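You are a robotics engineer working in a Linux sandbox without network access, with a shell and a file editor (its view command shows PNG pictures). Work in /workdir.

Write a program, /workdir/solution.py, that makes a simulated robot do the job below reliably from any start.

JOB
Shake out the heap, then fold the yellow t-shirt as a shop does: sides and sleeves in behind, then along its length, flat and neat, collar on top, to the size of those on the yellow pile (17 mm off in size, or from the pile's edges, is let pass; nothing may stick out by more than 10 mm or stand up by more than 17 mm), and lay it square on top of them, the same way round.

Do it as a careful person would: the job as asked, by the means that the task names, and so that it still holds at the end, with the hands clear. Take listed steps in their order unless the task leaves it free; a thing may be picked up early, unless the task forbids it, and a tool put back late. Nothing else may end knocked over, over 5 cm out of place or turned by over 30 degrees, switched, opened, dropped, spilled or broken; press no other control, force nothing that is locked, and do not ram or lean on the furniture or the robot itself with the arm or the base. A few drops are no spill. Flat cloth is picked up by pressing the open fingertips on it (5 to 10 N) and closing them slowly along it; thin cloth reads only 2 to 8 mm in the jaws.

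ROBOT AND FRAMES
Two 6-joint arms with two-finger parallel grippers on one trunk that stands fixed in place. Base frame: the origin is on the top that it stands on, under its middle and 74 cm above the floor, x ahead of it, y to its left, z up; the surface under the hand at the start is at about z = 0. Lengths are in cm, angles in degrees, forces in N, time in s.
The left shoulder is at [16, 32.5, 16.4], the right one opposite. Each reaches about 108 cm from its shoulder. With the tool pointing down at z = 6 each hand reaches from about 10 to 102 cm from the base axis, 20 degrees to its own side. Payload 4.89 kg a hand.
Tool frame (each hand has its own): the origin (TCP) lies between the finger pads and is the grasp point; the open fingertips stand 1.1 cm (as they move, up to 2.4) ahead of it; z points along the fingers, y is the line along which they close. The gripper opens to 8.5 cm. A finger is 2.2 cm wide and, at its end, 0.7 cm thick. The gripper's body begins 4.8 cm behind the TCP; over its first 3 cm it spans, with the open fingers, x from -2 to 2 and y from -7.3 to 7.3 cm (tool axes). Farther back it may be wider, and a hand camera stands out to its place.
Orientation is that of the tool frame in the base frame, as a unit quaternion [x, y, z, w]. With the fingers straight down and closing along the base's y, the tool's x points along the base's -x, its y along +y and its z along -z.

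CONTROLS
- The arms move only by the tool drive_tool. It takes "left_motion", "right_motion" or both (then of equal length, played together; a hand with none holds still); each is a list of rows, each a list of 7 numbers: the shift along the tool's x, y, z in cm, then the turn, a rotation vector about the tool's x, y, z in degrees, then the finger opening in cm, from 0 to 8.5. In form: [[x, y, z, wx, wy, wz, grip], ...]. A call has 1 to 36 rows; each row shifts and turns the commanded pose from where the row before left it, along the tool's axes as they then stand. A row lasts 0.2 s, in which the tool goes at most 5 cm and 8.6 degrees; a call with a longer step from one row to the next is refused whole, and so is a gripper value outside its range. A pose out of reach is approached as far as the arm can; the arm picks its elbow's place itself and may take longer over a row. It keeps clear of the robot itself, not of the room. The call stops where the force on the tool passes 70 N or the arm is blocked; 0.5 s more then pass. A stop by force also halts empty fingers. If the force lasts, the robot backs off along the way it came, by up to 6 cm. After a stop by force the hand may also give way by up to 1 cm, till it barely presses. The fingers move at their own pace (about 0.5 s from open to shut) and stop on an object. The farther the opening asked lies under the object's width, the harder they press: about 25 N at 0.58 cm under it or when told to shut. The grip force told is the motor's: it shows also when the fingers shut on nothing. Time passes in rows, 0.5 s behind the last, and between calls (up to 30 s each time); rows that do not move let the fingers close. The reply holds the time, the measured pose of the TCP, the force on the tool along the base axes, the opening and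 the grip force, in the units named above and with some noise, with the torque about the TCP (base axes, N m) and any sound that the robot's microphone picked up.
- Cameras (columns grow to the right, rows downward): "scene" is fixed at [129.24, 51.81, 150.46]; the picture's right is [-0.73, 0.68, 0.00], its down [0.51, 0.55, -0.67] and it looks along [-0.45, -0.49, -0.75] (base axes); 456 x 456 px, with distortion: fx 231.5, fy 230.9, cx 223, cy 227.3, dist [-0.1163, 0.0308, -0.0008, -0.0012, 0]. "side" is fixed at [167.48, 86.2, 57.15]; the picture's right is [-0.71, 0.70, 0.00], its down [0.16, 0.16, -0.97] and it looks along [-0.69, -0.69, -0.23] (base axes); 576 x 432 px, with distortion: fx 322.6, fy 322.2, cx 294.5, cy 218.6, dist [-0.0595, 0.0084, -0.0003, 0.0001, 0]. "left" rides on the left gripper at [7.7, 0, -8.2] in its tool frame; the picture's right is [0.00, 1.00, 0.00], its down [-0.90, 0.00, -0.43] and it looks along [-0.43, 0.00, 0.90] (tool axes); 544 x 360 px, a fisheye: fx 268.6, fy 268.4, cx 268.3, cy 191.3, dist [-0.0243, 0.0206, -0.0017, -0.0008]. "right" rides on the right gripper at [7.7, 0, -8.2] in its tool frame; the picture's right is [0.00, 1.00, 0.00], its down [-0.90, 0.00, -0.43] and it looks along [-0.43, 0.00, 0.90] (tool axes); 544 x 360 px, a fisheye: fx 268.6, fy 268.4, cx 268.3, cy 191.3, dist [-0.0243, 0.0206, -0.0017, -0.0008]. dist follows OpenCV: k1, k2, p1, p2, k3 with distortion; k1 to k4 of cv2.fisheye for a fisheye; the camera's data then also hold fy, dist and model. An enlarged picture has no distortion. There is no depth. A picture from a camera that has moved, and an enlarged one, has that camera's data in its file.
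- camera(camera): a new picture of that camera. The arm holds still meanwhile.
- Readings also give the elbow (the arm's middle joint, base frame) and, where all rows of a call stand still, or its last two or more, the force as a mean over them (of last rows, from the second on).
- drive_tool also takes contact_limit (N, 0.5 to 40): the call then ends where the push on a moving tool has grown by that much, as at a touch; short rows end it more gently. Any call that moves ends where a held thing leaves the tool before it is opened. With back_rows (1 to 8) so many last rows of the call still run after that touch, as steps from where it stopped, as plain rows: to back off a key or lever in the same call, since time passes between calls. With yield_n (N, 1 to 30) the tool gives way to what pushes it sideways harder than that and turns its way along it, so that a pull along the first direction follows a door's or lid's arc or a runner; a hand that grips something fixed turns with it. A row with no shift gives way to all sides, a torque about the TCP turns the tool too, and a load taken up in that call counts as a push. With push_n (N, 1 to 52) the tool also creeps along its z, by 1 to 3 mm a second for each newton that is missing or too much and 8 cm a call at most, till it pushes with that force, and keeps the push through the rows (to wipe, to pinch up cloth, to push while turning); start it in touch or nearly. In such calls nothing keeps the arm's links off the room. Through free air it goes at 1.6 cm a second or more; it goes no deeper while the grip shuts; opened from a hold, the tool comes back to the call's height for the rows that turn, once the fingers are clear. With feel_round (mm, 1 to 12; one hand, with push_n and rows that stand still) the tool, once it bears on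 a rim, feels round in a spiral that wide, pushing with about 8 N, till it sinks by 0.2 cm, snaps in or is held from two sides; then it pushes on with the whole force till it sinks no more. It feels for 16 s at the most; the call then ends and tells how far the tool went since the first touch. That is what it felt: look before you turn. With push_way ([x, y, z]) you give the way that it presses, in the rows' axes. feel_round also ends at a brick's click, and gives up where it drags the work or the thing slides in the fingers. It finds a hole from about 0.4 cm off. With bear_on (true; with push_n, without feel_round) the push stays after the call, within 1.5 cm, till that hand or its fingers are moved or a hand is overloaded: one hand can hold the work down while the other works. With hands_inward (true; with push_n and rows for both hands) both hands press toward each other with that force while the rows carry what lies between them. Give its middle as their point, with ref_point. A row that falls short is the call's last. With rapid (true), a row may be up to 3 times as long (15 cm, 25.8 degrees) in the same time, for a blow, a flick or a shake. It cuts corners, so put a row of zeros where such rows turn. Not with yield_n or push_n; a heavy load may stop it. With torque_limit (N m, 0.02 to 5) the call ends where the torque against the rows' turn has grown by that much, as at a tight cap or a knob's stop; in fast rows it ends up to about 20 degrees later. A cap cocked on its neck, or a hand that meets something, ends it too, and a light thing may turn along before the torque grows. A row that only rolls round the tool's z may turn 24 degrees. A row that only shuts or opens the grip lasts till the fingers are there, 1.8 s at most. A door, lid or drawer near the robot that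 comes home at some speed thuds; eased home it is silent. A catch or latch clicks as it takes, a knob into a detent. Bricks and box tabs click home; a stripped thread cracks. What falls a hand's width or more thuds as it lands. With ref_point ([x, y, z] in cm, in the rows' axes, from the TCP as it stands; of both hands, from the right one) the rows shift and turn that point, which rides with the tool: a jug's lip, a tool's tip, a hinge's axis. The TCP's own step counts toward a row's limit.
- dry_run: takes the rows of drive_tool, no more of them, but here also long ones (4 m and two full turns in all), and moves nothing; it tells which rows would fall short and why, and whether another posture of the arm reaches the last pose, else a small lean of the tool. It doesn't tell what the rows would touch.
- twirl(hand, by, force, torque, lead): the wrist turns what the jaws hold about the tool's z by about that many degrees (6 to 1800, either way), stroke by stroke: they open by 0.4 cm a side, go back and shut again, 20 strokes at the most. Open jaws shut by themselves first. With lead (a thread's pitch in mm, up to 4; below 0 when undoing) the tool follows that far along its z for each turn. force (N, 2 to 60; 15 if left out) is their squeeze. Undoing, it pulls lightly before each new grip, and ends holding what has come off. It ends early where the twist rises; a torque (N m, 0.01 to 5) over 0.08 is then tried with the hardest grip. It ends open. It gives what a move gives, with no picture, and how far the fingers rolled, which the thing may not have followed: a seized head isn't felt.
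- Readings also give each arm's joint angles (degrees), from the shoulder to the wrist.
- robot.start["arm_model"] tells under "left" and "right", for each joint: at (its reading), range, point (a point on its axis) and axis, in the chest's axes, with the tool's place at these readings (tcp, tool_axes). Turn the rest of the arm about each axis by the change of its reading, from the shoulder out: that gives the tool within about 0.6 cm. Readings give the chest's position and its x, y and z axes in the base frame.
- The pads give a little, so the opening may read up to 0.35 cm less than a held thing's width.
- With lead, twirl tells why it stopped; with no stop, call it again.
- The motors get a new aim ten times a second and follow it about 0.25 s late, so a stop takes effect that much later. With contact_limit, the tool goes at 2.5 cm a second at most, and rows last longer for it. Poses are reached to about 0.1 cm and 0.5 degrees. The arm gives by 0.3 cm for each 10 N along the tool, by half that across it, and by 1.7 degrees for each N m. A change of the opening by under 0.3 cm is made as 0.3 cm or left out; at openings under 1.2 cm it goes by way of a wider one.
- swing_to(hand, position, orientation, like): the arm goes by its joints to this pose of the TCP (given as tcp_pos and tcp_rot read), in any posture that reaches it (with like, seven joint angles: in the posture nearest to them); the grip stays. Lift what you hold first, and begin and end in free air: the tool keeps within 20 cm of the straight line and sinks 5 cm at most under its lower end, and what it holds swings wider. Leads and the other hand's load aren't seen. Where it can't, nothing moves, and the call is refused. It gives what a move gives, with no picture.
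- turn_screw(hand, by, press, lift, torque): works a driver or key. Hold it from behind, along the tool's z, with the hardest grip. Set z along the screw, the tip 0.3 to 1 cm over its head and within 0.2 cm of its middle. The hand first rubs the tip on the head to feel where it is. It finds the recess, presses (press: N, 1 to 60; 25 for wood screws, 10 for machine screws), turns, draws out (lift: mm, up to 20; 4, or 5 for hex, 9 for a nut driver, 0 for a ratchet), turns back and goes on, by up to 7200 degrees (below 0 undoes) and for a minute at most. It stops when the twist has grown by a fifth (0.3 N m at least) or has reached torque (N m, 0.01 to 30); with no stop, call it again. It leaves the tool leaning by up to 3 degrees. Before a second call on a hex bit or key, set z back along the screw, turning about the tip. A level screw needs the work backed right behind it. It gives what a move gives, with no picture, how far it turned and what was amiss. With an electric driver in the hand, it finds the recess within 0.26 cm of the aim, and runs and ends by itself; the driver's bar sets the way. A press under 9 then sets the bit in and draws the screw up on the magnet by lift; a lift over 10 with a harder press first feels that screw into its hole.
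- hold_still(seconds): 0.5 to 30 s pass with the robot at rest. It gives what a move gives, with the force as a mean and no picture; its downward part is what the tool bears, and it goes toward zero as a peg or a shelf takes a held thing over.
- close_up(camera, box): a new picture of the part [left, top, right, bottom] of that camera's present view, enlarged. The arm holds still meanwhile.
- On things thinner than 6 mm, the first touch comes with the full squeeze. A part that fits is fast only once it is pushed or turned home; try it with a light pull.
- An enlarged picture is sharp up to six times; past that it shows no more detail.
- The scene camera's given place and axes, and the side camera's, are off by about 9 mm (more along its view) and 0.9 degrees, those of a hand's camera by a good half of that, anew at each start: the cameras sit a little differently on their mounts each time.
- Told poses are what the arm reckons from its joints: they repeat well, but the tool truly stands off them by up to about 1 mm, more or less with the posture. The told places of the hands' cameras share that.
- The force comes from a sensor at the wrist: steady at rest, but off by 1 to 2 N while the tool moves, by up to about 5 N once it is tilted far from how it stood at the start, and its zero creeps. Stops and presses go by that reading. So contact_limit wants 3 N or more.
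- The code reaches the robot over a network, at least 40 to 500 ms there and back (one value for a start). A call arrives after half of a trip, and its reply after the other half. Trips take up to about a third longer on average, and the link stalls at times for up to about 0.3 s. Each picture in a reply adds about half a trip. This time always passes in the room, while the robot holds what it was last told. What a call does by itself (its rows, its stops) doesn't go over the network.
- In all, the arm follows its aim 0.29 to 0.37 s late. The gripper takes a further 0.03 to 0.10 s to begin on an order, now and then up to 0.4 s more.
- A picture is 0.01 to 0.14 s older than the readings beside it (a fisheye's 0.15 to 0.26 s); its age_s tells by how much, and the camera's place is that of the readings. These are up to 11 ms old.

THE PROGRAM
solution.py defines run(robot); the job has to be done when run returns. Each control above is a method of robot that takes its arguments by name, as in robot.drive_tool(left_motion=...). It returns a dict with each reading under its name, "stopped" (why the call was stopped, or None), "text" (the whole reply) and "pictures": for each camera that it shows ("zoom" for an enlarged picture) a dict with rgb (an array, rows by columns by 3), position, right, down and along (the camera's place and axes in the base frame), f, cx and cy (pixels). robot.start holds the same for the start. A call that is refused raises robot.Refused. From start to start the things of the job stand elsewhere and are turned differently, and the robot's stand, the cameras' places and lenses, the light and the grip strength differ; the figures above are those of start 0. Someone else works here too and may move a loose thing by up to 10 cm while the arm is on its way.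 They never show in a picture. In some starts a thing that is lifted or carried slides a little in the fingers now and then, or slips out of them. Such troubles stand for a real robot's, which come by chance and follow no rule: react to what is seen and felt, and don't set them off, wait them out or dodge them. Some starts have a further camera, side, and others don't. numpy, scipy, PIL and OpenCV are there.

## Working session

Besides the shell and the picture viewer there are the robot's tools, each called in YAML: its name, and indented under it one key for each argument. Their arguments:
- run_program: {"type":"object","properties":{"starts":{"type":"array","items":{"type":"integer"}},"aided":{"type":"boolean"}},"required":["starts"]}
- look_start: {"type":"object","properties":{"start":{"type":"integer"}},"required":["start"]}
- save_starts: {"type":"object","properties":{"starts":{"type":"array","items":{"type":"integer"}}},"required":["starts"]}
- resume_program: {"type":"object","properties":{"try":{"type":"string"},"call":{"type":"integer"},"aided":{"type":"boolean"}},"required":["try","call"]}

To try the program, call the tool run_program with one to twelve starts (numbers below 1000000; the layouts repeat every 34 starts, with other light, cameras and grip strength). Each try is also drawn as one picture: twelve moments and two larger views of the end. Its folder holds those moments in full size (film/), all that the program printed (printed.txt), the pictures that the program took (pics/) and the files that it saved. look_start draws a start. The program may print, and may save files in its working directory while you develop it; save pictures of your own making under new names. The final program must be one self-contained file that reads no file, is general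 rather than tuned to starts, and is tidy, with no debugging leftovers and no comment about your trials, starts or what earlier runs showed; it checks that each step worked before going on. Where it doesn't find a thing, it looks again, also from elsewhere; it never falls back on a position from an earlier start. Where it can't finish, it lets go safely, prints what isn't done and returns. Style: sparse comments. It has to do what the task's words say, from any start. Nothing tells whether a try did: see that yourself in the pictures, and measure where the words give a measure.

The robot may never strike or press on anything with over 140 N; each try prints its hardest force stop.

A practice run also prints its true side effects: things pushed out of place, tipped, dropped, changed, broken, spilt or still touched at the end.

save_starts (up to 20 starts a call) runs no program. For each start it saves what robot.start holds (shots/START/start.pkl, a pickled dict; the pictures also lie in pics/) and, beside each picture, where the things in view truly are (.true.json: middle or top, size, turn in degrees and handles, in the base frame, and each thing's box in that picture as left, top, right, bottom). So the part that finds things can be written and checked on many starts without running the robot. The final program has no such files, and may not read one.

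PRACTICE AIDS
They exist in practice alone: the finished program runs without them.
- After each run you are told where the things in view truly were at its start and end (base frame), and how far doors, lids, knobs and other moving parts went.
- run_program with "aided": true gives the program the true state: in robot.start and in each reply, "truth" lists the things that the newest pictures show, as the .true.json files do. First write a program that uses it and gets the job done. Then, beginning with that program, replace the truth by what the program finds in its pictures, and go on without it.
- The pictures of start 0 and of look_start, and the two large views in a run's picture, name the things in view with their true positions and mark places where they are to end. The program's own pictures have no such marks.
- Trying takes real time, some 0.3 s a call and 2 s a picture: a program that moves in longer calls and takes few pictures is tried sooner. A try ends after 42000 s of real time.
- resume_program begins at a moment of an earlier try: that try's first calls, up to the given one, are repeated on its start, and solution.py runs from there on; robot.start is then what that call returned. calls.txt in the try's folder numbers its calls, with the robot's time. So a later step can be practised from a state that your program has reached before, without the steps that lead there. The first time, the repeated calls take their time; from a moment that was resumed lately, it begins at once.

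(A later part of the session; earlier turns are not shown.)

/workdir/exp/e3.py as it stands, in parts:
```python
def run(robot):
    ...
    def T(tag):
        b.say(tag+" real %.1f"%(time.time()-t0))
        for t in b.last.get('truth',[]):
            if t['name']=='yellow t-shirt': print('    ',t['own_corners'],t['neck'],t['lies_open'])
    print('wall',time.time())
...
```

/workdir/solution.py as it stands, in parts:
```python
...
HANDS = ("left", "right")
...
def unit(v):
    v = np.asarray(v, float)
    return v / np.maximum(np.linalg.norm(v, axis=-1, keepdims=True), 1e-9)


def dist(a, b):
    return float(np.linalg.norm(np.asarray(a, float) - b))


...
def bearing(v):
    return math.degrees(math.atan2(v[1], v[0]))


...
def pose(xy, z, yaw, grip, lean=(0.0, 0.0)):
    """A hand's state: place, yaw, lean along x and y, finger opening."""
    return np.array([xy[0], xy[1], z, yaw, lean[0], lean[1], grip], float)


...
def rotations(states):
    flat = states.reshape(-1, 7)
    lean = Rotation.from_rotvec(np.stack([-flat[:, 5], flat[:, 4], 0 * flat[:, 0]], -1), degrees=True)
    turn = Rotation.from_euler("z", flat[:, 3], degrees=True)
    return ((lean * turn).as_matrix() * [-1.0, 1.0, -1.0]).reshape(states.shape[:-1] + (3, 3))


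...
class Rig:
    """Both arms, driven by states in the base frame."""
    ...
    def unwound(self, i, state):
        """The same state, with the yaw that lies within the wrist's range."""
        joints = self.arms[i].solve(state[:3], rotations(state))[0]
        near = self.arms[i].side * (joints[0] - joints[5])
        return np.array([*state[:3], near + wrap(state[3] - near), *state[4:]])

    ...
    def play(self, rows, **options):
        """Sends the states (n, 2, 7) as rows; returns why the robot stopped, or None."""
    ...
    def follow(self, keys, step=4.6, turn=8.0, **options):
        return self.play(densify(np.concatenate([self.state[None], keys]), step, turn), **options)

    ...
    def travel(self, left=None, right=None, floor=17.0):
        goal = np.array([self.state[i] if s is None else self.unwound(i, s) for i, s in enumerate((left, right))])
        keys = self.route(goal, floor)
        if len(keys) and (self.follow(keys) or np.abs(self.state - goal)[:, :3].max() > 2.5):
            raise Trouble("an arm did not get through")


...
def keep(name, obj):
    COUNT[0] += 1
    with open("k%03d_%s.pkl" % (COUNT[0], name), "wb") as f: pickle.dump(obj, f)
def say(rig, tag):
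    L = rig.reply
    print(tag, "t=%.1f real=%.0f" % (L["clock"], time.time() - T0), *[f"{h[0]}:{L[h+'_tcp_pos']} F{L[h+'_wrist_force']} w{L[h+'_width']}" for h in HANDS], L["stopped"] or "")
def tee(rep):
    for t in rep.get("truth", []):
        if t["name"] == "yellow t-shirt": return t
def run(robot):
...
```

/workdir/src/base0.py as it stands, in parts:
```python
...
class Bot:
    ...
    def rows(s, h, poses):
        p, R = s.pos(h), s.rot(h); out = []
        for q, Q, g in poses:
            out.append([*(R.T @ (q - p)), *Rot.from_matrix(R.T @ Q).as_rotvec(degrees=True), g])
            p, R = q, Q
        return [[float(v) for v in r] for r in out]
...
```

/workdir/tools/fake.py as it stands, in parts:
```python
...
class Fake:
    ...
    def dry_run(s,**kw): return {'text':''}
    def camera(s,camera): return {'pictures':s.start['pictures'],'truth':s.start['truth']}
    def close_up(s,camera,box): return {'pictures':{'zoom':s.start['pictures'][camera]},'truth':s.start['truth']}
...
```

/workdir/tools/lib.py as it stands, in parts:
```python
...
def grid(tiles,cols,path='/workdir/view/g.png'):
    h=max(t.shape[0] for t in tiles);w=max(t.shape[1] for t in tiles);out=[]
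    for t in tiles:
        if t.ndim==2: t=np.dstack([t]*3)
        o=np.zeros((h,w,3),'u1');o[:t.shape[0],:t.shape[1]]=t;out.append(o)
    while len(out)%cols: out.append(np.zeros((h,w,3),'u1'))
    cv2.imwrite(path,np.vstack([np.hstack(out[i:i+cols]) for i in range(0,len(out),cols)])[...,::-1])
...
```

View /workdir/view/g.png

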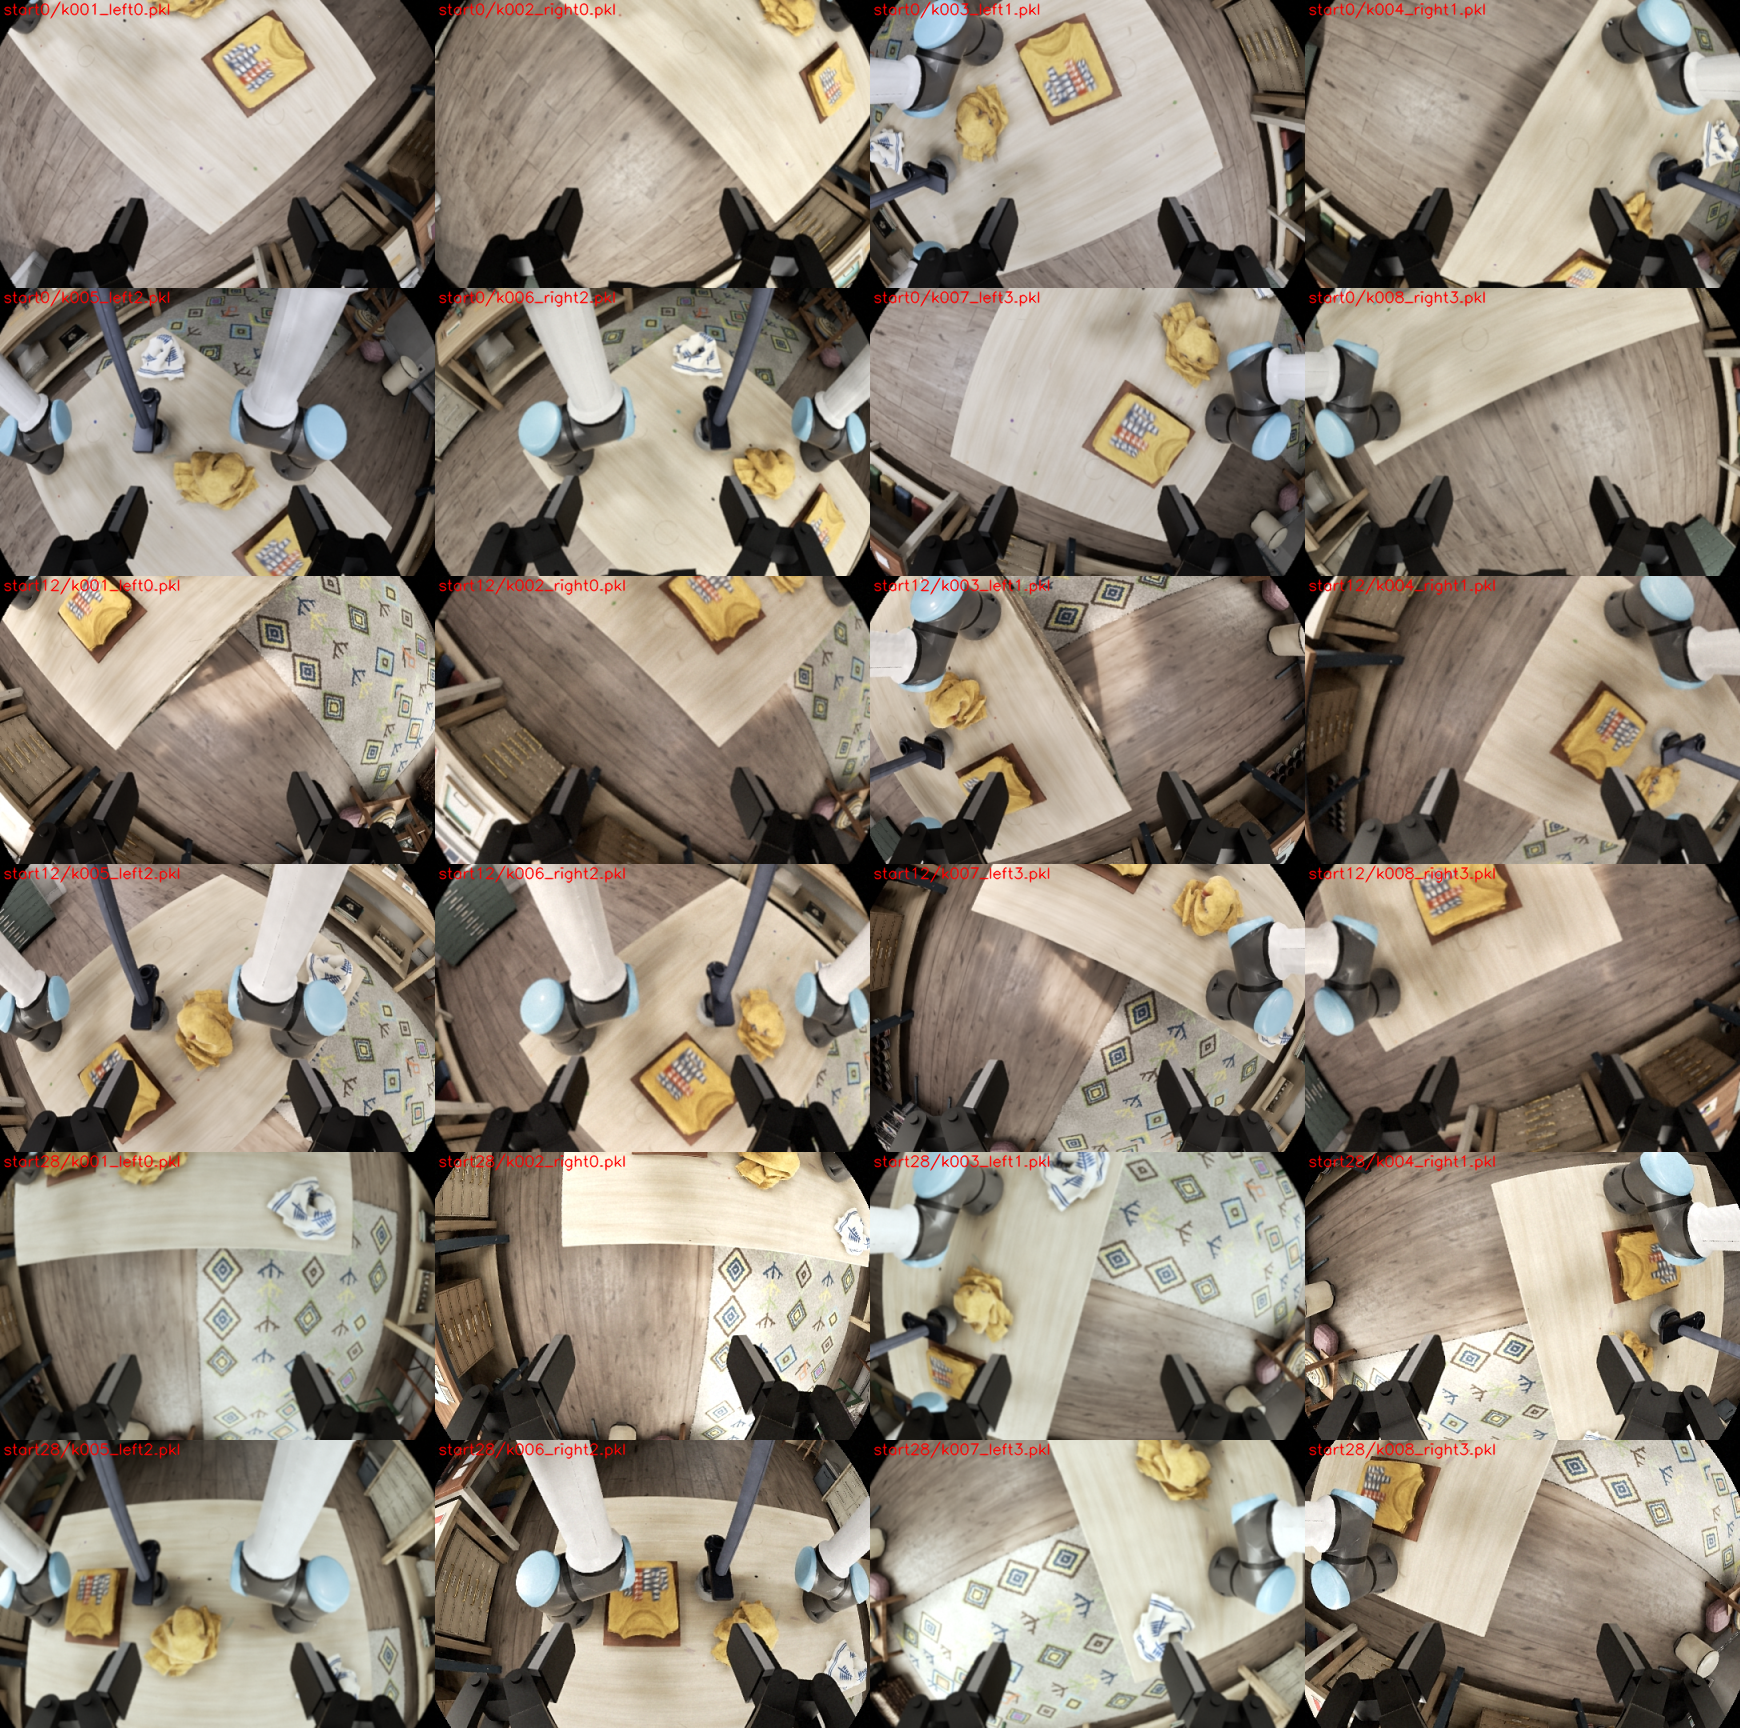

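```bash
cd /workdir; cat > src/d_view.py <<'E'


# ---------------------------------------------------------------- pictures

class View:
    """A picture with its camera's place and lens."""

    def __init__(self, picture, blockers=()):
        self.rgb = np.ascontiguousarray(picture["rgb"])
        self.place = np.array(picture["position"], float)
        self.axes = np.array([picture[k] for k in ("right", "down", "along")], float)
        self.focal = np.array([picture["f"], picture.get("fy", picture["f"])])
        self.centre = np.array([picture["cx"], picture["cy"]])
        self.fisheye = picture["dist"] if picture.get("model") == "fisheye" else None
        self.clear = np.ones(self.rgb.shape[:2], np.uint8)

    def _bend(self, angle):
        return angle * (1 + sum(k * angle ** (2 * n + 2) for n, k in enumerate(self.fisheye)))

    def pixels(self, points):
        local = (np.asarray(points, float) - self.place) @ self.axes.T
        off = np.maximum(np.hypot(local[..., 0], local[..., 1]), 1e-9)
        angle = np.minimum(np.arctan2(off, local[..., 2]), 1.45)
        scale = (np.tan(angle) if self.fisheye is None else self._bend(angle)) / off
        return self.centre + self.focal * local[..., :2] * scale[..., None]

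    def rays(self, pixels):
        flat = (np.asarray(pixels, float) - self.centre) / self.focal
        off = np.maximum(np.linalg.norm(flat, axis=-1), 1e-9)
        if self.fisheye is None:
            angle = np.arctan(off)
        else:
            angles = np.linspace(0, 1.45, 300)
            angle = np.interp(off, self._bend(angles), angles)
        return np.concatenate([flat * (np.sin(angle) / off)[..., None], np.cos(angle)[..., None]], -1) @ self.axes

    def on_plane(self, pixels, z=0.0):
        rays = self.rays(pixels)
        return self.place[:2] + rays[..., :2] * ((self.place[2] - z) / np.maximum(-rays[..., 2:], 1e-3))

    def flat(self, grid, z=0.0):
        """The picture laid on a level plane, and where on it the camera saw anything."""
        uv = self.pixels(grid.points(z)).astype(np.float32)
        return (cv2.remap(self.rgb, uv, None, cv2.INTER_LINEAR),
                cv2.remap(self.clear, uv, None, cv2.INTER_NEAREST) > 0)


class Grid:
    """A square map of the table; its columns run along x and its rows along y."""

    def __init__(self, centre, half, cell):
        self.origin, self.cell, self.size = np.asarray(centre, float)[:2] - half, cell, int(round(2 * half / cell))

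    def points(self, z=0.0):
        ticks = np.arange(self.size) * self.cell
        x, y = np.meshgrid(self.origin[0] + ticks, self.origin[1] + ticks)
        return np.stack([x, y, np.full_like(x, z)], -1)

    def xy(self, cells):
        return self.origin + np.asarray(cells, float) * self.cell

    def cells(self, xy):
        return (np.asarray(xy, float)[..., :2] - self.origin) / self.cell

    def sample(self, image, xy):
        cells = self.cells(xy)
        return ndimage.map_coordinates(image, [cells[..., 1], cells[..., 0]], order=1, mode="nearest")

    def fill(self, polygon):
        mask = np.zeros((self.size, self.size), np.uint8)
        return cv2.fillPoly(mask, [np.round(self.cells(polygon) * 16).astype(np.int32)], 1, shift=4) > 0
E
cat > src/dev.py <<'E'


import pickle, time
T0 = time.time()
COUNT = [0]
def keep(name, obj):
    COUNT[0] += 1
    with open("k%03d_%s.pkl" % (COUNT[0], name), "wb") as f: pickle.dump(obj, f)
def log(*a):
    with open("log.txt", "a") as f: print(*a, file=f)
def say(rig, tag):
    L = rig.reply
    log(tag, "t=%.1f real=%.0f" % (L["clock"], time.time() - T0), *[f"{h[0]}:{L[h+'_tcp_pos']} F{L[h+'_wrist_force']} w{L[h+'_width']}" for h in HANDS], L["stopped"] or "")
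def tee(rep):
    for t in rep.get("truth", []):
        if t["name"] == "yellow t-shirt": return t
def snap(rig, cam, name, centre=None, radius=30):
    robot = rig.robot
    if centre is None:
        rep = robot.camera(camera=cam); pic = rep["pictures"][cam]
    else:
        if cam in HANDS:
            i = HANDS.index(cam); R = rotations(rig.state[i]); p0 = CAMS[cam]
            v = View(dict(p0, position=rig.state[i, :3] + R @ [7.7, 0, -8.2], right=R[:, 1], down=R @ [-.902, 0, -.431], along=R @ [-.431, 0, .902]))
        else: v = View(CAMS[cam])
        u = v.pixels(centre); r = v.focal[0] * math.atan(radius / dist(centre, v.place)); h, w = v.rgb.shape[:2]
        rep = robot.close_up(camera=cam, box=[int(max(0, u[0] - r)), int(max(0, u[1] - r)), int(min(w, u[0] + r)), int(min(h, u[1] + r))]); pic = rep["pictures"]["zoom"]
    keep(name, dict(pic=pic, state=rig.state.copy(), truth=rep.get("truth"), cam=cam))
    t = tee(rep)
    if t: log("   ", name, t["own_corners"], t["neck"], t["lies_open"], t["top_z"])
    return rep
CAMS = {}
E
cat > tools/keys.py <<'E'
import pickle
print("KEYS = {"+", ".join(f"{tuple(round(v) for v in (s:=pickle.load(open(f'/workdir/shots/{i}/start.pkl','rb')))['left_tcp_pos']+s['right_tcp_pos'])}: {i}" for i in range(34))+"}")
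print("def which(robot):\n    k = np.array(robot.start['left_tcp_pos'] + robot.start['right_tcp_pos'])\n    return min(KEYS.items(), key=lambda e: dist(e[0], k))[1]")
E
python3 tools/keys.py >> src/dev.py
cat > exp/e5.py <<'E'
def tip(w): return 1.1+math.sqrt(32.66-(w/2-0.6)**2)-4.398
def run(robot):
    CAMS.update(robot.start['pictures'])
    rig=Rig(robot); s=which(robot)
    order=[2,9,11,14,16,17,19,21,25,29]; v=order.index(s)
    sh=tee(robot.start); oc=np.array(sh['own_corners'])[:,:2]; c=np.array(sh['centre'])[:2]
    far=c[0]+31; mid=-6.0
    def pinch(A,B,w=3.5,lean=15,force=True,z0=0.9):
        u=unit(A-B); yaw=bearing(u)
        mk=lambda z,g:np.array([pose(A+u*2.3*math.sin(math.radians(lean)),z,yaw-180,g,u*lean),pose(B-u*2.3*math.sin(math.radians(lean)),z,yaw,g,-u*lean)])
        up=mk(14,w); rig.travel(*up,floor=14); say(rig,'above')
        up=np.array([rig.unwound(i,up[i]) for i in (0,1)])
        def Z(z,g): o=up.copy(); o[:,2]=z; o[:,6]=g; return o
        if force:
            rig.follow([Z(tip(w)+z0,w)]); say(rig,'near')
            st=rig.state.copy(); rows=[]
            for k,g in enumerate([w,w,w,w*.75,w*.5,w*.25,0,0]):
                r=st.copy(); r[:,6]=g; r[:,2]+=0.002*k; rows.append(r)
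            rig.play(np.array(rows),push_n=7)
        else:
            z=tip(w)+0.15
            rig.follow([Z(z+1.5,w),Z(z,w),Z(z,w),Z(z+.06,w*.75),Z(z+.12,w*.5),Z(z+.18,w*.25),Z(z+.24,0),Z(z+.3,0)])
        say(rig,'pinched')
    def pair(x,z,gap,lean=15,g=0):
        return np.array([pose((x,mid+gap/2),z,-90,g,(0,lean)),pose((x,mid-gap/2),z,90,g,(0,-lean))])
    def stretch(x,z,gap,most):
        rig.follow([pair(x,z,most)],contact_limit=4); say(rig,'stretch')
        return dist(rig.state[0,:2],rig.state[1,:2])
    def shake(x,z,gap):
        a,b=pair(x,z,gap),pair(x,z-10,gap)
        rig.follow([b,b,a,a,b,b,a],step=14,turn=24,rapid=True); say(rig,'shake')
    def lay(kind,gap,hang,sign):
        end=(far-6-hang) if sign<0 else far-8
        X=lambda d:end-sign*d
        if kind==0:
            rig.follow([pair(X(hang+6),hang+5,gap),pair(X(hang-2),hang-3,gap),pair(X(8),6,gap),pair(X(0),3.2,gap)],step=[4.6,3,3,3])
        elif kind==1:
            rig.follow([pair(X(10),hang+8,gap)])
            rig.follow([pair(X(hang+6),hang+6,gap),pair(X(hang-2),hang-12,gap),pair(X(10),6,gap),pair(X(0),3.2,gap)],step=[14.5,14.5,14.5,4],turn=24,rapid=True)
        elif kind==2:
            rig.follow([pair(X(hang+8),hang+5,gap),pair(X(hang+2),hang-6,gap),pair(X(18),5,gap),pair(X(0),3.2,gap)],step=[4.6,4.6,4.6,4.6])
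        say(rig,'laid')
        rig.follow([pair(end,3.2,gap,g=4),pair(end,3.25,gap,g=4),pair(end,8,gap+4,g=4)])
    def look(name):
        rig.travel(pose((far-20,mid),50,0,8.5,(10,0)),pose((45,-42),35,60,8.5)); say(rig,'view')
        rep=snap(rig,'left',name+'_wide'); snap(rig,'left',name,np.array([far-25,mid,0]),30)
        return tee(rep)
    A,B=sorted([oc[2],oc[3]],key=lambda p:-p[1])
    pinch(A+unit(c-A)*1.0,B+unit(c-B)*1.0,w=3.0,force=v%2==0)
    up=rig.state.copy(); up[:,2]=12
    rig.follow([up,pair(42,42,26)]); say(rig,'lifted')
    gap=stretch(42,42,26,48)-1.0
    shake(42,42,gap)
    snap(rig,'side','hang1',np.array([42,mid,28.]),32); snap(rig,'left','hang1l')
    lay(v%3,gap,35,-1)
    t=look('lay1')
    if t['lies_open']<0.5: return
    oc=np.array(t['own_corners'])[:,:2]; neck=np.array(t['neck'])[:2]; c=np.array(t['centre'])[:2]
    if v<5: P=[p+unit(c-p)*2.0 for p in oc[:2]]
    else: P=[neck+0.6*(p-neck) for p in oc[2:]]; P=[p+unit(oc[:2].mean(0)-neck)*0.5 for p in P]
    A,B=sorted(P,key=lambda p:-p[1])
    pinch(A,B,w=4.0,force=v%2==1)
    g0=dist(A,B)-1
    up=rig.state.copy(); up[:,2]=8
    rig.follow([up,pair(42,46,g0)]); say(rig,'lifted')
    gap=stretch(42,46,g0,40)-0.7
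    if v%2: shake(42,46,gap)
    snap(rig,'side','hang2',np.array([42,mid,28.]),32)
    lay((v+1)%3,gap,40,1 if v in (0,1,2,5,6) else -1)
    look('lay2')
E
cat > tools/build.sh <<'E'
#!/bin/bash
cd /workdir; cat $(ls src/[a-y]_*.py) src/dev.py "$@" > solution.py
E
chmod +x tools/build.sh; tools/build.sh exp/e5.py; python3 tools/fake.py 2 9 11 21 && tail -12 /tmp/fk/log.txt
```

```text
== start 2
  File "/workdir/tools/keys.py", line 2
    print("KEYS = {"+", ".join(f"{tuple(round(v) for v in (s:=pickle.load(open(f'/workdir/shots/{i}/start.pkl','rb')))['left_tcp_pos']+s['right_tcp_pos'])}: {i}" for i in range(34))+"}")
                                                           ^^^^^^^^^^^^^^^^^^^^^^^^^^^^^^^^^^^^^^^^^^^^^^^^^^^^^^^^^^
SyntaxError: assignment expression cannot be used in a comprehension iterable expression
Traceback (most recent call last):
  File "/workdir/tools/fake.py", line 30, in <module>
    for i in sys.argv[1:]: print('== start',i); g['run'](Fake(int(i),g))
                                                ~~~~~~~~^^^^^^^^^^^^^^^^
  File "<string>", line 361, in run
NameError: name 'which' is not defined
```

```bash
cd /workdir; cat > tools/keys.py <<'E'
import pickle
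d={}
for i in range(34):
    s=pickle.load(open(f'/workdir/shots/{i}/start.pkl','rb')); d[tuple(round(v) for v in s['left_tcp_pos']+s['right_tcp_pos'])]=i
print("KEYS =",d)
print("def which(robot):\n    k = np.array(robot.start['left_tcp_pos'] + robot.start['right_tcp_pos'])\n    return min(KEYS.items(), key=lambda e: dist(e[0], k))[1]")
E
python3 tools/keys.py >> src/dev.py; sed -i "s/if t\['lies_open'\]<0.5: return/if t['lies_open']<0.15: return/" exp/e5.py; tools/build.sh exp/e5.py; rm -f /tmp/fk/log.txt; python3 tools/fake.py 2 9 11 21 2>&1 | tail; tail -22 /tmp/fk/log.txt|cut -c1-150
```

```text
== start 2
== start 9
== start 11
== start 21
above t=3.9 real=0 l:[39.44, -2.48, 14.0] F[0.0, 0.0, 0.0] w3.0 r:[49.42, -19.3, 14.0] F[0.0, 0.0, 0.0] w3.0 
pinched t=6.6 real=0 l:[39.44, -2.48, 2.8] F[0.0, 0.0, 0.0] w0.4 r:[49.42, -19.3, 2.8] F[0.0, 0.0, 0.0] w0.4 
lifted t=9.1 real=0 l:[42.0, 7.0, 42.0] F[0.0, 0.0, 0.0] w0.4 r:[42.0, -19.0, 42.0] F[0.0, 0.0, 0.0] w0.4 
stretch t=10.4 real=0 l:[42.0, 18.0, 42.0] F[0.0, 0.0, 0.0] w0.4 r:[42.0, -30.0, 42.0] F[0.0, 0.0, 0.0] w0.4 
shake t=12.5 real=0 l:[42.0, 17.5, 42.0] F[0.0, 0.0, 0.0] w0.4 r:[42.0, -29.5, 42.0] F[0.0, 0.0, 0.0] w0.4 
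    hang1 [[52.1, -11.5, 0.1], [44.9, -12.4, 0.1], [39.3, -2.1, 0.1], [49.7, -19.6, 0.1]] [35.8, -9.7, 0.5] 0.21 11.1
    hang1l [[52.1, -11.5, 0.1], [44.9, -12.4, 0.1], [39.3, -2.1, 0.1], [49.7, -19.6, 0.1]] [35.8, -9.7, 0.5] 0.21 11.1
laid t=16.1 real=0 l:[34.2, 17.5, 3.2] F[0.0, 0.0, 0.0] w0.4 r:[34.2, -29.5, 3.2] F[0.0, 0.0, 0.0] w0.4 
view t=21.1 real=0 l:[55.2, -6.0, 50.0] F[0.0, 0.0, 0.0] w8.5 r:[45.0, -42.0, 35.0] F[0.0, 0.0, 0.0] w8.5 
    lay1_wide [[52.1, -11.5, 0.1], [44.9, -12.4, 0.1], [39.3, -2.1, 0.1], [49.7, -19.6, 0.1]] [35.8, -9.7, 0.5] 0.21 11.1
    lay1 [[52.1, -11.5, 0.1], [44.9, -12.4, 0.1], [39.3, -2.1, 0.1], [49.7, -19.6, 0.1]] [35.8, -9.7, 0.5] 0.21 11.1
above t=23.6 real=0 l:[38.09, -4.72, 14.0] F[0.0, 0.0, 0.0] w4.0 r:[44.94, -16.24, 14.0] F[0.0, 0.0, 0.0] w4.0 
near t=24.9 real=0 l:[38.09, -4.72, 3.14] F[0.0, 0.0, 0.0] w4.0 r:[44.94, -16.24, 3.14] F[0.0, 0.0, 0.0] w4.0 
pinched t=27.2 real=0 l:[38.09, -4.72, 3.15] F[0.0, 0.0, 0.0] w0.4 r:[44.94, -16.24, 3.15] F[0.0, 0.0, 0.0] w0.4 
lifted t=30.1 real=0 l:[42.0, -0.39, 46.0] F[0.0, 0.0, 0.0] w0.4 r:[42.0, -11.61, 46.0] F[0.0, 0.0, 0.0] w0.4 
stretch t=31.6 real=0 l:[42.0, 14.0, 46.0] F[0.0, 0.0, 0.0] w0.4 r:[42.0, -26.0, 46.0] F[0.0, 0.0, 0.0] w0.4 
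shake t=33.7 real=0 l:[42.0, 13.65, 46.0] F[0.0, 0.0, 0.0] w0.4 r:[42.0, -25.65, 46.0] F[0.0, 0.0, 0.0] w0.4 
    hang2 [[52.1, -11.5, 0.1], [44.9, -12.4, 0.1], [39.3, -2.1, 0.1], [49.7, -19.6, 0.1]] [35.8, -9.7, 0.5] 0.21 11.1
laid t=39.2 real=0 l:[29.2, 13.65, 3.2] F[0.0, 0.0, 0.0] w0.4 r:[29.2, -25.65, 3.2] F[0.0, 0.0, 0.0] w0.4 
view t=44.2 real=0 l:[55.2, -6.0, 50.0] F[0.0, 0.0, 0.0] w8.5 r:[45.0, -42.0, 35.0] F[0.0, 0.0, 0.0] w8.5 
    lay2_wide [[52.1, -11.5, 0.1], [44.9, -12.4, 0.1], [39.3, -2.1, 0.1], [49.7, -19.6, 0.1]] [35.8, -9.7, 0.5] 0.21 11.1
    lay2 [[52.1, -11.5, 0.1], [44.9, -12.4, 0.1], [39.3, -2.1, 0.1], [49.7, -19.6, 0.1]] [35.8, -9.7, 0.5] 0.21 11.1
```

run_program:
  starts: [2,9,11,14,16,17,19,21,25,29]
  aided: true

```text
start 2: the program ran to its end; ended at 58 s after 24 calls; force stops 0; side effects: none; picture: runs/007_start2/film.png
truly, at the start (base frame, cm): yellow t-shirt middle [34.8, -10.1, 3.2], its own corners (two of the hem, then the upper outer ends) [[26.9, -10.5, 0.1], [34.1, -9.6, 0.1], [39.7, -19.9, 0.1], [29.3, -2.4, 0.1]], the middle of its top edge [43.2, -12.3, 0.5], 20% lying open; folded yellow t-shirt middle [33.4, -47.1, 3.9], turned -90.0 degrees; folded yellow t-shirt middle [33.6, -47.7, 1.8], turned -91.0 degrees; stock board middle [33.5, -47.4, 0.4], turned -90.0 degrees; fern print tea towel middle [51.4, 32.2, 2.9], its own corners [[40.6, 35.4, 0.1], [48.2, 25.8, 0.1], [54.9, 26.1, 0.1], [49.9, 41.2, 0.1]], 22% lying open
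truly, at the end (base frame, cm): yellow t-shirt middle [39.3, -3.6, 0.4], its own corners (two of the hem, then the upper outer ends) [[58.5, 10.5, 0.2], [59.3, -20.3, 0.7], [26.9, -27.2, 0.5], [30.0, 19.5, 1.5]], the middle of its top edge [19.9, -2.9, 0.3], 93% lying open; folded yellow t-shirt middle [33.4, -47.1, 3.9], turned -90.0 degrees; folded yellow t-shirt middle [33.6, -47.7, 1.8], turned -91.0 degrees; stock board middle [33.5, -47.4, 0.4], turned -90.0 degrees

start 9: the program crashed; ended at 60 s after 23 calls; force stops 0; side effects: none; picture: runs/007_start9/film.png
truly, at the start (base frame, cm): yellow t-shirt middle [44.8, -10.1, 3.2], its own corners (two of the hem, then the upper outer ends) [[36.9, -10.5, 0.1], [44.1, -9.6, 0.1], [49.7, -19.9, 0.1], [39.3, -2.4, 0.1]], the middle of its top edge [53.2, -12.3, 0.5], 20% lying open; folded yellow t-shirt middle [42.3, -44.8, 3.9], turned -58.0 degrees; fern print tea towel middle [61.4, 32.2, 2.9], its own corners [[50.6, 35.4, 0.1], [58.2, 25.8, 0.1], [64.9, 26.1, 0.1], [59.9, 41.2, 0.1]], 22% lying open; folded yellow t-shirt middle [42.6, -45.5, 1.8], turned -60.0 degrees; stock board middle [42.5, -45.0, 0.4], turned -59.0 degrees
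truly, at the end (base frame, cm): yellow t-shirt middle [48.8, -7.7, 0.5], its own corners (two of the hem, then the upper outer ends) [[71.3, 7.8, 1.6], [69.5, -21.4, 1.1], [41.6, -22.8, 0.1], [38.1, 13.6, 0.7]], the middle of its top edge [29.2, -8.5, 0.3], 92% lying open; folded yellow t-shirt middle [42.3, -44.8, 3.9], turned -58.0 degrees; folded yellow t-shirt middle [42.6, -45.5, 1.8], turned -60.0 degrees; stock board middle [42.5, -45.0, 0.4], turned -59.0 degrees
Traceback (most recent call last):
  File "solution.py", line 431, in run
    look('lay2')
    ~~~~^^^^^^^^
  File "solution.py", line 406, in look
    rig.travel(pose((far-20,mid),50,0,8.5,(10,0)),pose((45,-42),35,60,8.5)); say(rig,'view')
    ~~~~~~~~~~^^^^^^^^^^^^^^^^^^^^^^^^^^^^^^^^^^^^^^^^^^^^^^^^^^^^^^^^^^^^^
  File "solution.py", line 254, in travel
    raise Trouble("an arm did not get through")
<run_path>.Trouble: an arm did not get through

start 11: the program ran to its end; ended at 74 s after 23 calls; force stops 0; side effects: none; picture: runs/007_start11/film.png
truly, at the start (base frame, cm): yellow t-shirt middle [34.8, -10.1, 3.2], its own corners (two of the hem, then the upper outer ends) [[26.9, -10.5, 0.1], [34.1, -9.6, 0.1], [39.7, -19.9, 0.1], [29.3, -2.4, 0.1]], the middle of its top edge [43.2, -12.3, 0.5], 20% lying open; folded yellow t-shirt middle [34.0, -49.7, 3.9], turned -85.0 degrees; folded yellow t-shirt middle [34.4, -49.9, 1.8], turned -87.0 degrees; stock board middle [34.0, -50.0, 0.4], turned -86.0 degrees; fern print tea towel middle [51.4, 32.2, 2.9], its own corners [[40.6, 35.4, 0.1], [48.2, 25.8, 0.1], [54.9, 26.1, 0.1], [49.9, 41.2, 0.1]], 22% lying open
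truly, at the end (base frame, cm): yellow t-shirt middle [38.4, -6.5, 0.4], its own corners (two of the hem, then the upper outer ends) [[61.4, 8.9, 0.3], [58.4, -22.9, 0.3], [30.2, -21.7, 0.8], [30.8, 11.4, 1.1]], the middle of its top edge [18.7, -6.3, 0.3], 93% lying open; folded yellow t-shirt middle [34.0, -49.7, 3.9], turned -85.0 degrees; folded yellow t-shirt middle [34.4, -49.9, 1.8], turned -87.0 degrees; stock board middle [34.0, -50.0, 0.4], turned -86.0 degrees

start 14: the program ran to its end; ended at 60 s after 25 calls; force stops 0; side effects: none; picture: runs/007_start14/film.png
truly, at the start (base frame, cm): yellow t-shirt middle [34.2, -11.9, 3.2], its own corners (two of the hem, then the upper outer ends) [[42.1, -11.5, 0.1], [34.9, -12.4, 0.1], [29.3, -2.1, 0.1], [39.7, -19.6, 0.1]], the middle of its top edge [25.8, -9.7, 0.5], 21% lying open; folded yellow t-shirt middle [35.7, -50.1, 3.9], turned -66.0 degrees; folded yellow t-shirt middle [36.0, -50.7, 1.8], turned -68.0 degrees; stock board middle [35.8, -50.4, 0.4], turned -67.0 degrees; fern print tea towel middle [51.4, 32.2, 2.9], its own corners [[40.6, 35.4, 0.1], [48.2, 25.8, 0.1], [54.9, 26.1, 0.1], [49.9, 41.2, 0.1]], 22% lying open
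truly, at the end (base frame, cm): yellow t-shirt middle [41.6, -5.2, 0.5], its own corners (two of the hem, then the upper outer ends) [[25.0, -22.8, 1.4], [22.0, 8.2, 1.8], [50.5, 18.4, 0.7], [52.4, -26.9, 1.0]], the middle of its top edge [51.8, -2.7, 1.6], 84% lying open; folded yellow t-shirt middle [35.7, -50.1, 3.9], turned -66.0 degrees; folded yellow t-shirt middle [36.0, -50.7, 1.8], turned -68.0 degrees; stock board middle [35.8, -50.4, 0.4], turned -67.0 degrees

start 16: the program ran to its end; ended at 59 s after 24 calls; force stops 0; side effects: none; picture: runs/007_start16/film.png
truly, at the start (base frame, cm): yellow t-shirt middle [34.8, -10.1, 3.2], its own corners (two of the hem, then the upper outer ends) [[26.9, -10.5, 0.1], [34.1, -9.6, 0.1], [39.7, -19.9, 0.1], [29.3, -2.4, 0.1]], the middle of its top edge [43.2, -12.3, 0.5], 20% lying open; folded yellow t-shirt middle [37.0, -49.7, 3.9], turned -111.0 degrees; folded yellow t-shirt middle [36.7, -50.0, 1.8], turned -112.0 degrees; fern print tea towel middle [51.4, 32.2, 2.9], its own corners [[40.6, 35.4, 0.1], [48.2, 25.8, 0.1], [54.9, 26.1, 0.1], [49.9, 41.2, 0.1]], 22% lying open; stock board middle [36.9, -50.0, 0.4], turned -112.0 degrees
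truly, at the end (base frame, cm): yellow t-shirt middle [26.7, -6.6, 1.8], its own corners (two of the hem, then the upper outer ends) [[38.6, -14.0, 0.2], [18.8, -14.0, 0.6], [34.2, 5.1, 0.1], [29.5, -16.2, 0.4]], the middle of its top edge [30.7, -4.4, 1.4], 27% lying open; folded yellow t-shirt middle [37.0, -49.7, 3.9], turned -111.0 degrees; folded yellow t-shirt middle [36.7, -50.0, 1.8], turned -112.0 degrees; stock board middle [36.9, -50.0, 0.4], turned -112.0 degrees

start 17: the program crashed; ended at 62 s after 22 calls; force stops 0; side effects: none; picture: runs/007_start17/film.png
truly, at the start (base frame, cm): yellow t-shirt middle [44.2, -11.9, 3.2], its own corners (two of the hem, then the upper outer ends) [[52.1, -11.5, 0.1], [44.9, -12.4, 0.1], [39.3, -2.1, 0.1], [49.7, -19.6, 0.1]], the middle of its top edge [35.8, -9.7, 0.5], 21% lying open; folded yellow t-shirt middle [44.5, -43.7, 3.9], turned -74.0 degrees; folded yellow t-shirt middle [44.9, -43.8, 1.8], turned -75.0 degrees; stock board middle [44.6, -44.0, 0.4], turned -74.0 degrees; fern print tea towel middle [61.4, 32.2, 2.9], its own corners [[50.6, 35.4, 0.1], [58.2, 25.8, 0.1], [64.9, 26.1, 0.1], [59.9, 41.2, 0.1]], 22% lying open
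truly, at the end (base frame, cm): yellow t-shirt middle [60.4, -13.1, 2.0], its own corners (two of the hem, then the upper outer ends) [[53.8, -23.3, 0.2], [62.1, 6.1, 0.2], [61.4, -0.1, 5.2], [56.1, -29.9, 0.6]], the middle of its top edge [61.3, -10.6, 0.6], 27% lying open; folded yellow t-shirt middle [44.5, -43.7, 3.9], turned -74.0 degrees; folded yellow t-shirt middle [44.9, -43.8, 1.8], turned -75.0 degrees; stock board middle [44.6, -44.0, 0.4], turned -74.0 degrees
truly, parts that move: brown carton back top flap turns from 90 (shut) to 0 (open) degrees: 0 at the start, 0 to 0 on the way, 0 at the end; brown carton right top flap turns from 90 (shut) to 0 (open) degrees: -0 at the start, -0 to -0 on the way, -0 at the end; brown carton front top flap turns from 90 (shut) to 0 (open) degrees: 0 at the start, 0 to 0 on the way, 0 at the end; brown carton left top flap turns from 90 (shut) to 0 (open) degrees: 0 at the start, 0 to 0 on the way, 0 at the end; brown carton left wall turns from 90 (shut) to 0 (open) degrees: 2 at the start, 2 to 2 on the way, 2 at the end; brown carton left bottom flap turns from 90 (shut) to 0 (open) degrees: 0 at the start, 0 to 0 on the way, 0 at the end
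Traceback (most recent call last):
  File "solution.py", line 431, in run
    look('lay2')
    ~~~~^^^^^^^^
  File "solution.py", line 406, in look
    rig.travel(pose((far-20,mid),50,0,8.5,(10,0)),pose((45,-42),35,60,8.5)); say(rig,'view')
    ~~~~~~~~~~^^^^^^^^^^^^^^^^^^^^^^^^^^^^^^^^^^^^^^^^^^^^^^^^^^^^^^^^^^^^^
  File "solution.py", line 254, in travel
    raise Trouble("an arm did not get through")
<run_path>.Trouble: an arm did not get through

start 19: the program crashed; ended at 64 s after 22 calls; force stops 0; side effects: none; picture: runs/007_start19/film.png
truly, at the start (base frame, cm): yellow t-shirt middle [44.2, -11.9, 3.2], its own corners (two of the hem, then the upper outer ends) [[52.1, -11.5, 0.1], [44.9, -12.4, 0.1], [39.3, -2.1, 0.1], [49.7, -19.6, 0.1]], the middle of its top edge [35.8, -9.7, 0.5], 21% lying open; folded yellow t-shirt middle [47.6, -46.6, 3.9], turned -117.0 degrees; fern print tea towel middle [61.4, 32.2, 2.9], its own corners [[50.6, 35.4, 0.1], [58.2, 25.8, 0.1], [64.9, 26.1, 0.1], [59.9, 41.2, 0.1]], 22% lying open; folded yellow t-shirt middle [47.3, -46.6, 1.8], turned -119.0 degrees; stock board middle [47.5, -46.8, 0.4], turned -118.0 degrees
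truly, at the end (base frame, cm): yellow t-shirt middle [58.9, -14.0, 1.7], its own corners (two of the hem, then the upper outer ends) [[53.3, -24.1, 0.2], [62.7, 4.6, 0.2], [61.7, 3.3, 2.9], [55.8, -31.5, 0.3]], the middle of its top edge [60.9, -12.4, 1.9], 30% lying open; folded yellow t-shirt middle [47.6, -46.6, 3.9], turned -117.0 degrees; folded yellow t-shirt middle [47.3, -46.6, 1.8], turned -119.0 degrees; stock board middle [47.5, -46.8, 0.4], turned -118.0 degrees
truly, parts that move: brown carton back bottom flap turns from 90 (shut) to 0 (open) degrees: 0 at the start, 0 to 0 on the way, 0 at the end; brown carton left bottom flap turns from 90 (shut) to 0 (open) degrees: 0 at the start, 0 to 0 on the way, 0 at the end
Traceback (most recent call last):
  File "solution.py", line 431, in run
    look('lay2')
    ~~~~^^^^^^^^
  File "solution.py", line 406, in look
    rig.travel(pose((far-20,mid),50,0,8.5,(10,0)),pose((45,-42),35,60,8.5)); say(rig,'view')
    ~~~~~~~~~~^^^^^^^^^^^^^^^^^^^^^^^^^^^^^^^^^^^^^^^^^^^^^^^^^^^^^^^^^^^^^
  File "solution.py", line 254, in travel
    raise Trouble("an arm did not get through")
<run_path>.Trouble: an arm did not get through

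start 21: the program ran to its end; ended at 63 s after 25 calls; force stops 0; side effects: kid tee on the floor; picture: runs/007_start21/film.png
truly, at the start (base frame, cm): yellow t-shirt middle [44.2, -11.9, 3.2], its own corners (two of the hem, then the upper outer ends) [[52.1, -11.5, 0.1], [44.9, -12.4, 0.1], [39.3, -2.1, 0.1], [49.7, -19.6, 0.1]], the middle of its top edge [35.8, -9.7, 0.5], 21% lying open; fern print tea towel middle [61.4, 32.2, 2.9], its own corners [[50.6, 35.4, 0.1], [58.2, 25.8, 0.1], [64.9, 26.1, 0.1], [59.9, 41.2, 0.1]], 22% lying open; folded yellow t-shirt middle [42.7, -46.8, 3.9], turned -71.0 degrees; folded yellow t-shirt middle [43.1, -47.1, 1.8], turned -72.0 degrees; stock board middle [42.8, -47.1, 0.4], turned -71.0 degrees
truly, at the end (base frame, cm): yellow t-shirt middle [81.5, -26.7, -72.1], its own corners (two of the hem, then the upper outer ends) [[74.0, -24.8, -70.0], [78.5, -16.1, -70.4], [93.7, -19.6, -73.0], [89.5, -40.7, -73.7]], the middle of its top edge [75.1, -27.1, -71.6], 33% lying open; folded yellow t-shirt middle [42.7, -46.8, 3.9], turned -71.0 degrees; folded yellow t-shirt middle [43.1, -47.1, 1.8], turned -72.0 degrees; stock board middle [42.8, -47.1, 0.4], turned -71.0 degrees
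truly, parts that move: brown carton back top flap turns from 90 (shut) to 0 (open) degrees: 0 at the start, 0 to 0 on the way, 0 at the end; brown carton right top flap turns from 90 (shut) to 0 (open) degrees: -0 at the start, -0 to -0 on the way, -0 at the end; brown carton front top flap turns from 90 (shut) to 0 (open) degrees: 0 at the start, 0 to 0 on the way, 0 at the end; brown carton left top flap turns from 90 (shut) to 0 (open) degrees: 0 at the start, 0 to 0 on the way, 0 at the end

start 25: the program ran to its end; ended at 59 s after 23 calls; force stops 0; side effects: none; picture: runs/007_start25/film.png
truly, at the start (base frame, cm): yellow t-shirt middle [34.8, -10.1, 3.2], its own corners (two of the hem, then the upper outer ends) [[26.9, -10.5, 0.1], [34.1, -9.6, 0.1], [39.7, -19.9, 0.1], [29.3, -2.4, 0.1]], the middle of its top edge [43.2, -12.3, 0.5], 20% lying open; fern print tea towel middle [51.4, 32.2, 2.9], its own corners [[40.6, 35.4, 0.1], [48.2, 25.8, 0.1], [54.9, 26.1, 0.1], [49.9, 41.2, 0.1]], 22% lying open; folded yellow t-shirt middle [30.7, -48.8, 3.9], turned -72.0 degrees; folded yellow t-shirt middle [31.0, -49.0, 1.8], turned -74.0 degrees; stock board middle [30.8, -49.1, 0.4], turned -73.0 degrees
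truly, at the end (base frame, cm): yellow t-shirt middle [30.9, -6.5, 1.0], its own corners (two of the hem, then the upper outer ends) [[53.4, -1.7, 0.2], [40.0, -27.8, 0.9], [26.8, -26.0, 0.3], [30.0, 13.6, 0.9]], the middle of its top edge [26.7, -2.9, 3.4], 63% lying open; folded yellow t-shirt middle [30.7, -48.8, 3.9], turned -72.0 degrees; folded yellow t-shirt middle [31.0, -49.0, 1.8], turned -74.0 degrees; stock board middle [30.8, -49.1, 0.4], turned -73.0 degrees

start 29: the program ran to its end; ended at 61 s after 25 calls; force stops 0; side effects: kid tee on the floor; picture: runs/007_start29/film.png
truly, at the start (base frame, cm): yellow t-shirt middle [44.8, -10.1, 3.2], its own corners (two of the hem, then the upper outer ends) [[36.9, -10.5, 0.1], [44.1, -9.6, 0.1], [49.7, -19.9, 0.1], [39.3, -2.4, 0.1]], the middle of its top edge [53.2, -12.3, 0.5], 20% lying open; folded yellow t-shirt middle [43.1, -48.0, 3.9], turned -70.0 degrees; folded yellow t-shirt middle [43.5, -48.4, 1.8], turned -72.0 degrees; stock board middle [43.3, -48.3, 0.4], turned -71.0 degrees; fern print tea towel middle [61.4, 32.2, 2.9], its own corners [[50.6, 35.4, 0.1], [58.2, 25.8, 0.1], [64.9, 26.1, 0.1], [59.9, 41.2, 0.1]], 22% lying open
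truly, at the end (base frame, cm): yellow t-shirt middle [80.5, -1.1, -71.7], its own corners (two of the hem, then the upper outer ends) [[78.0, 2.4, -70.4], [88.7, -12.7, -73.8], [92.2, -8.0, -73.1], [86.7, 12.0, -72.0]], the middle of its top edge [77.9, 2.2, -73.4], 28% lying open; folded yellow t-shirt middle [43.1, -48.0, 3.9], turned -70.0 degrees; folded yellow t-shirt middle [43.5, -48.4, 1.8], turned -72.0 degrees; stock board middle [43.3, -48.3, 0.4], turned -71.0 degrees
```

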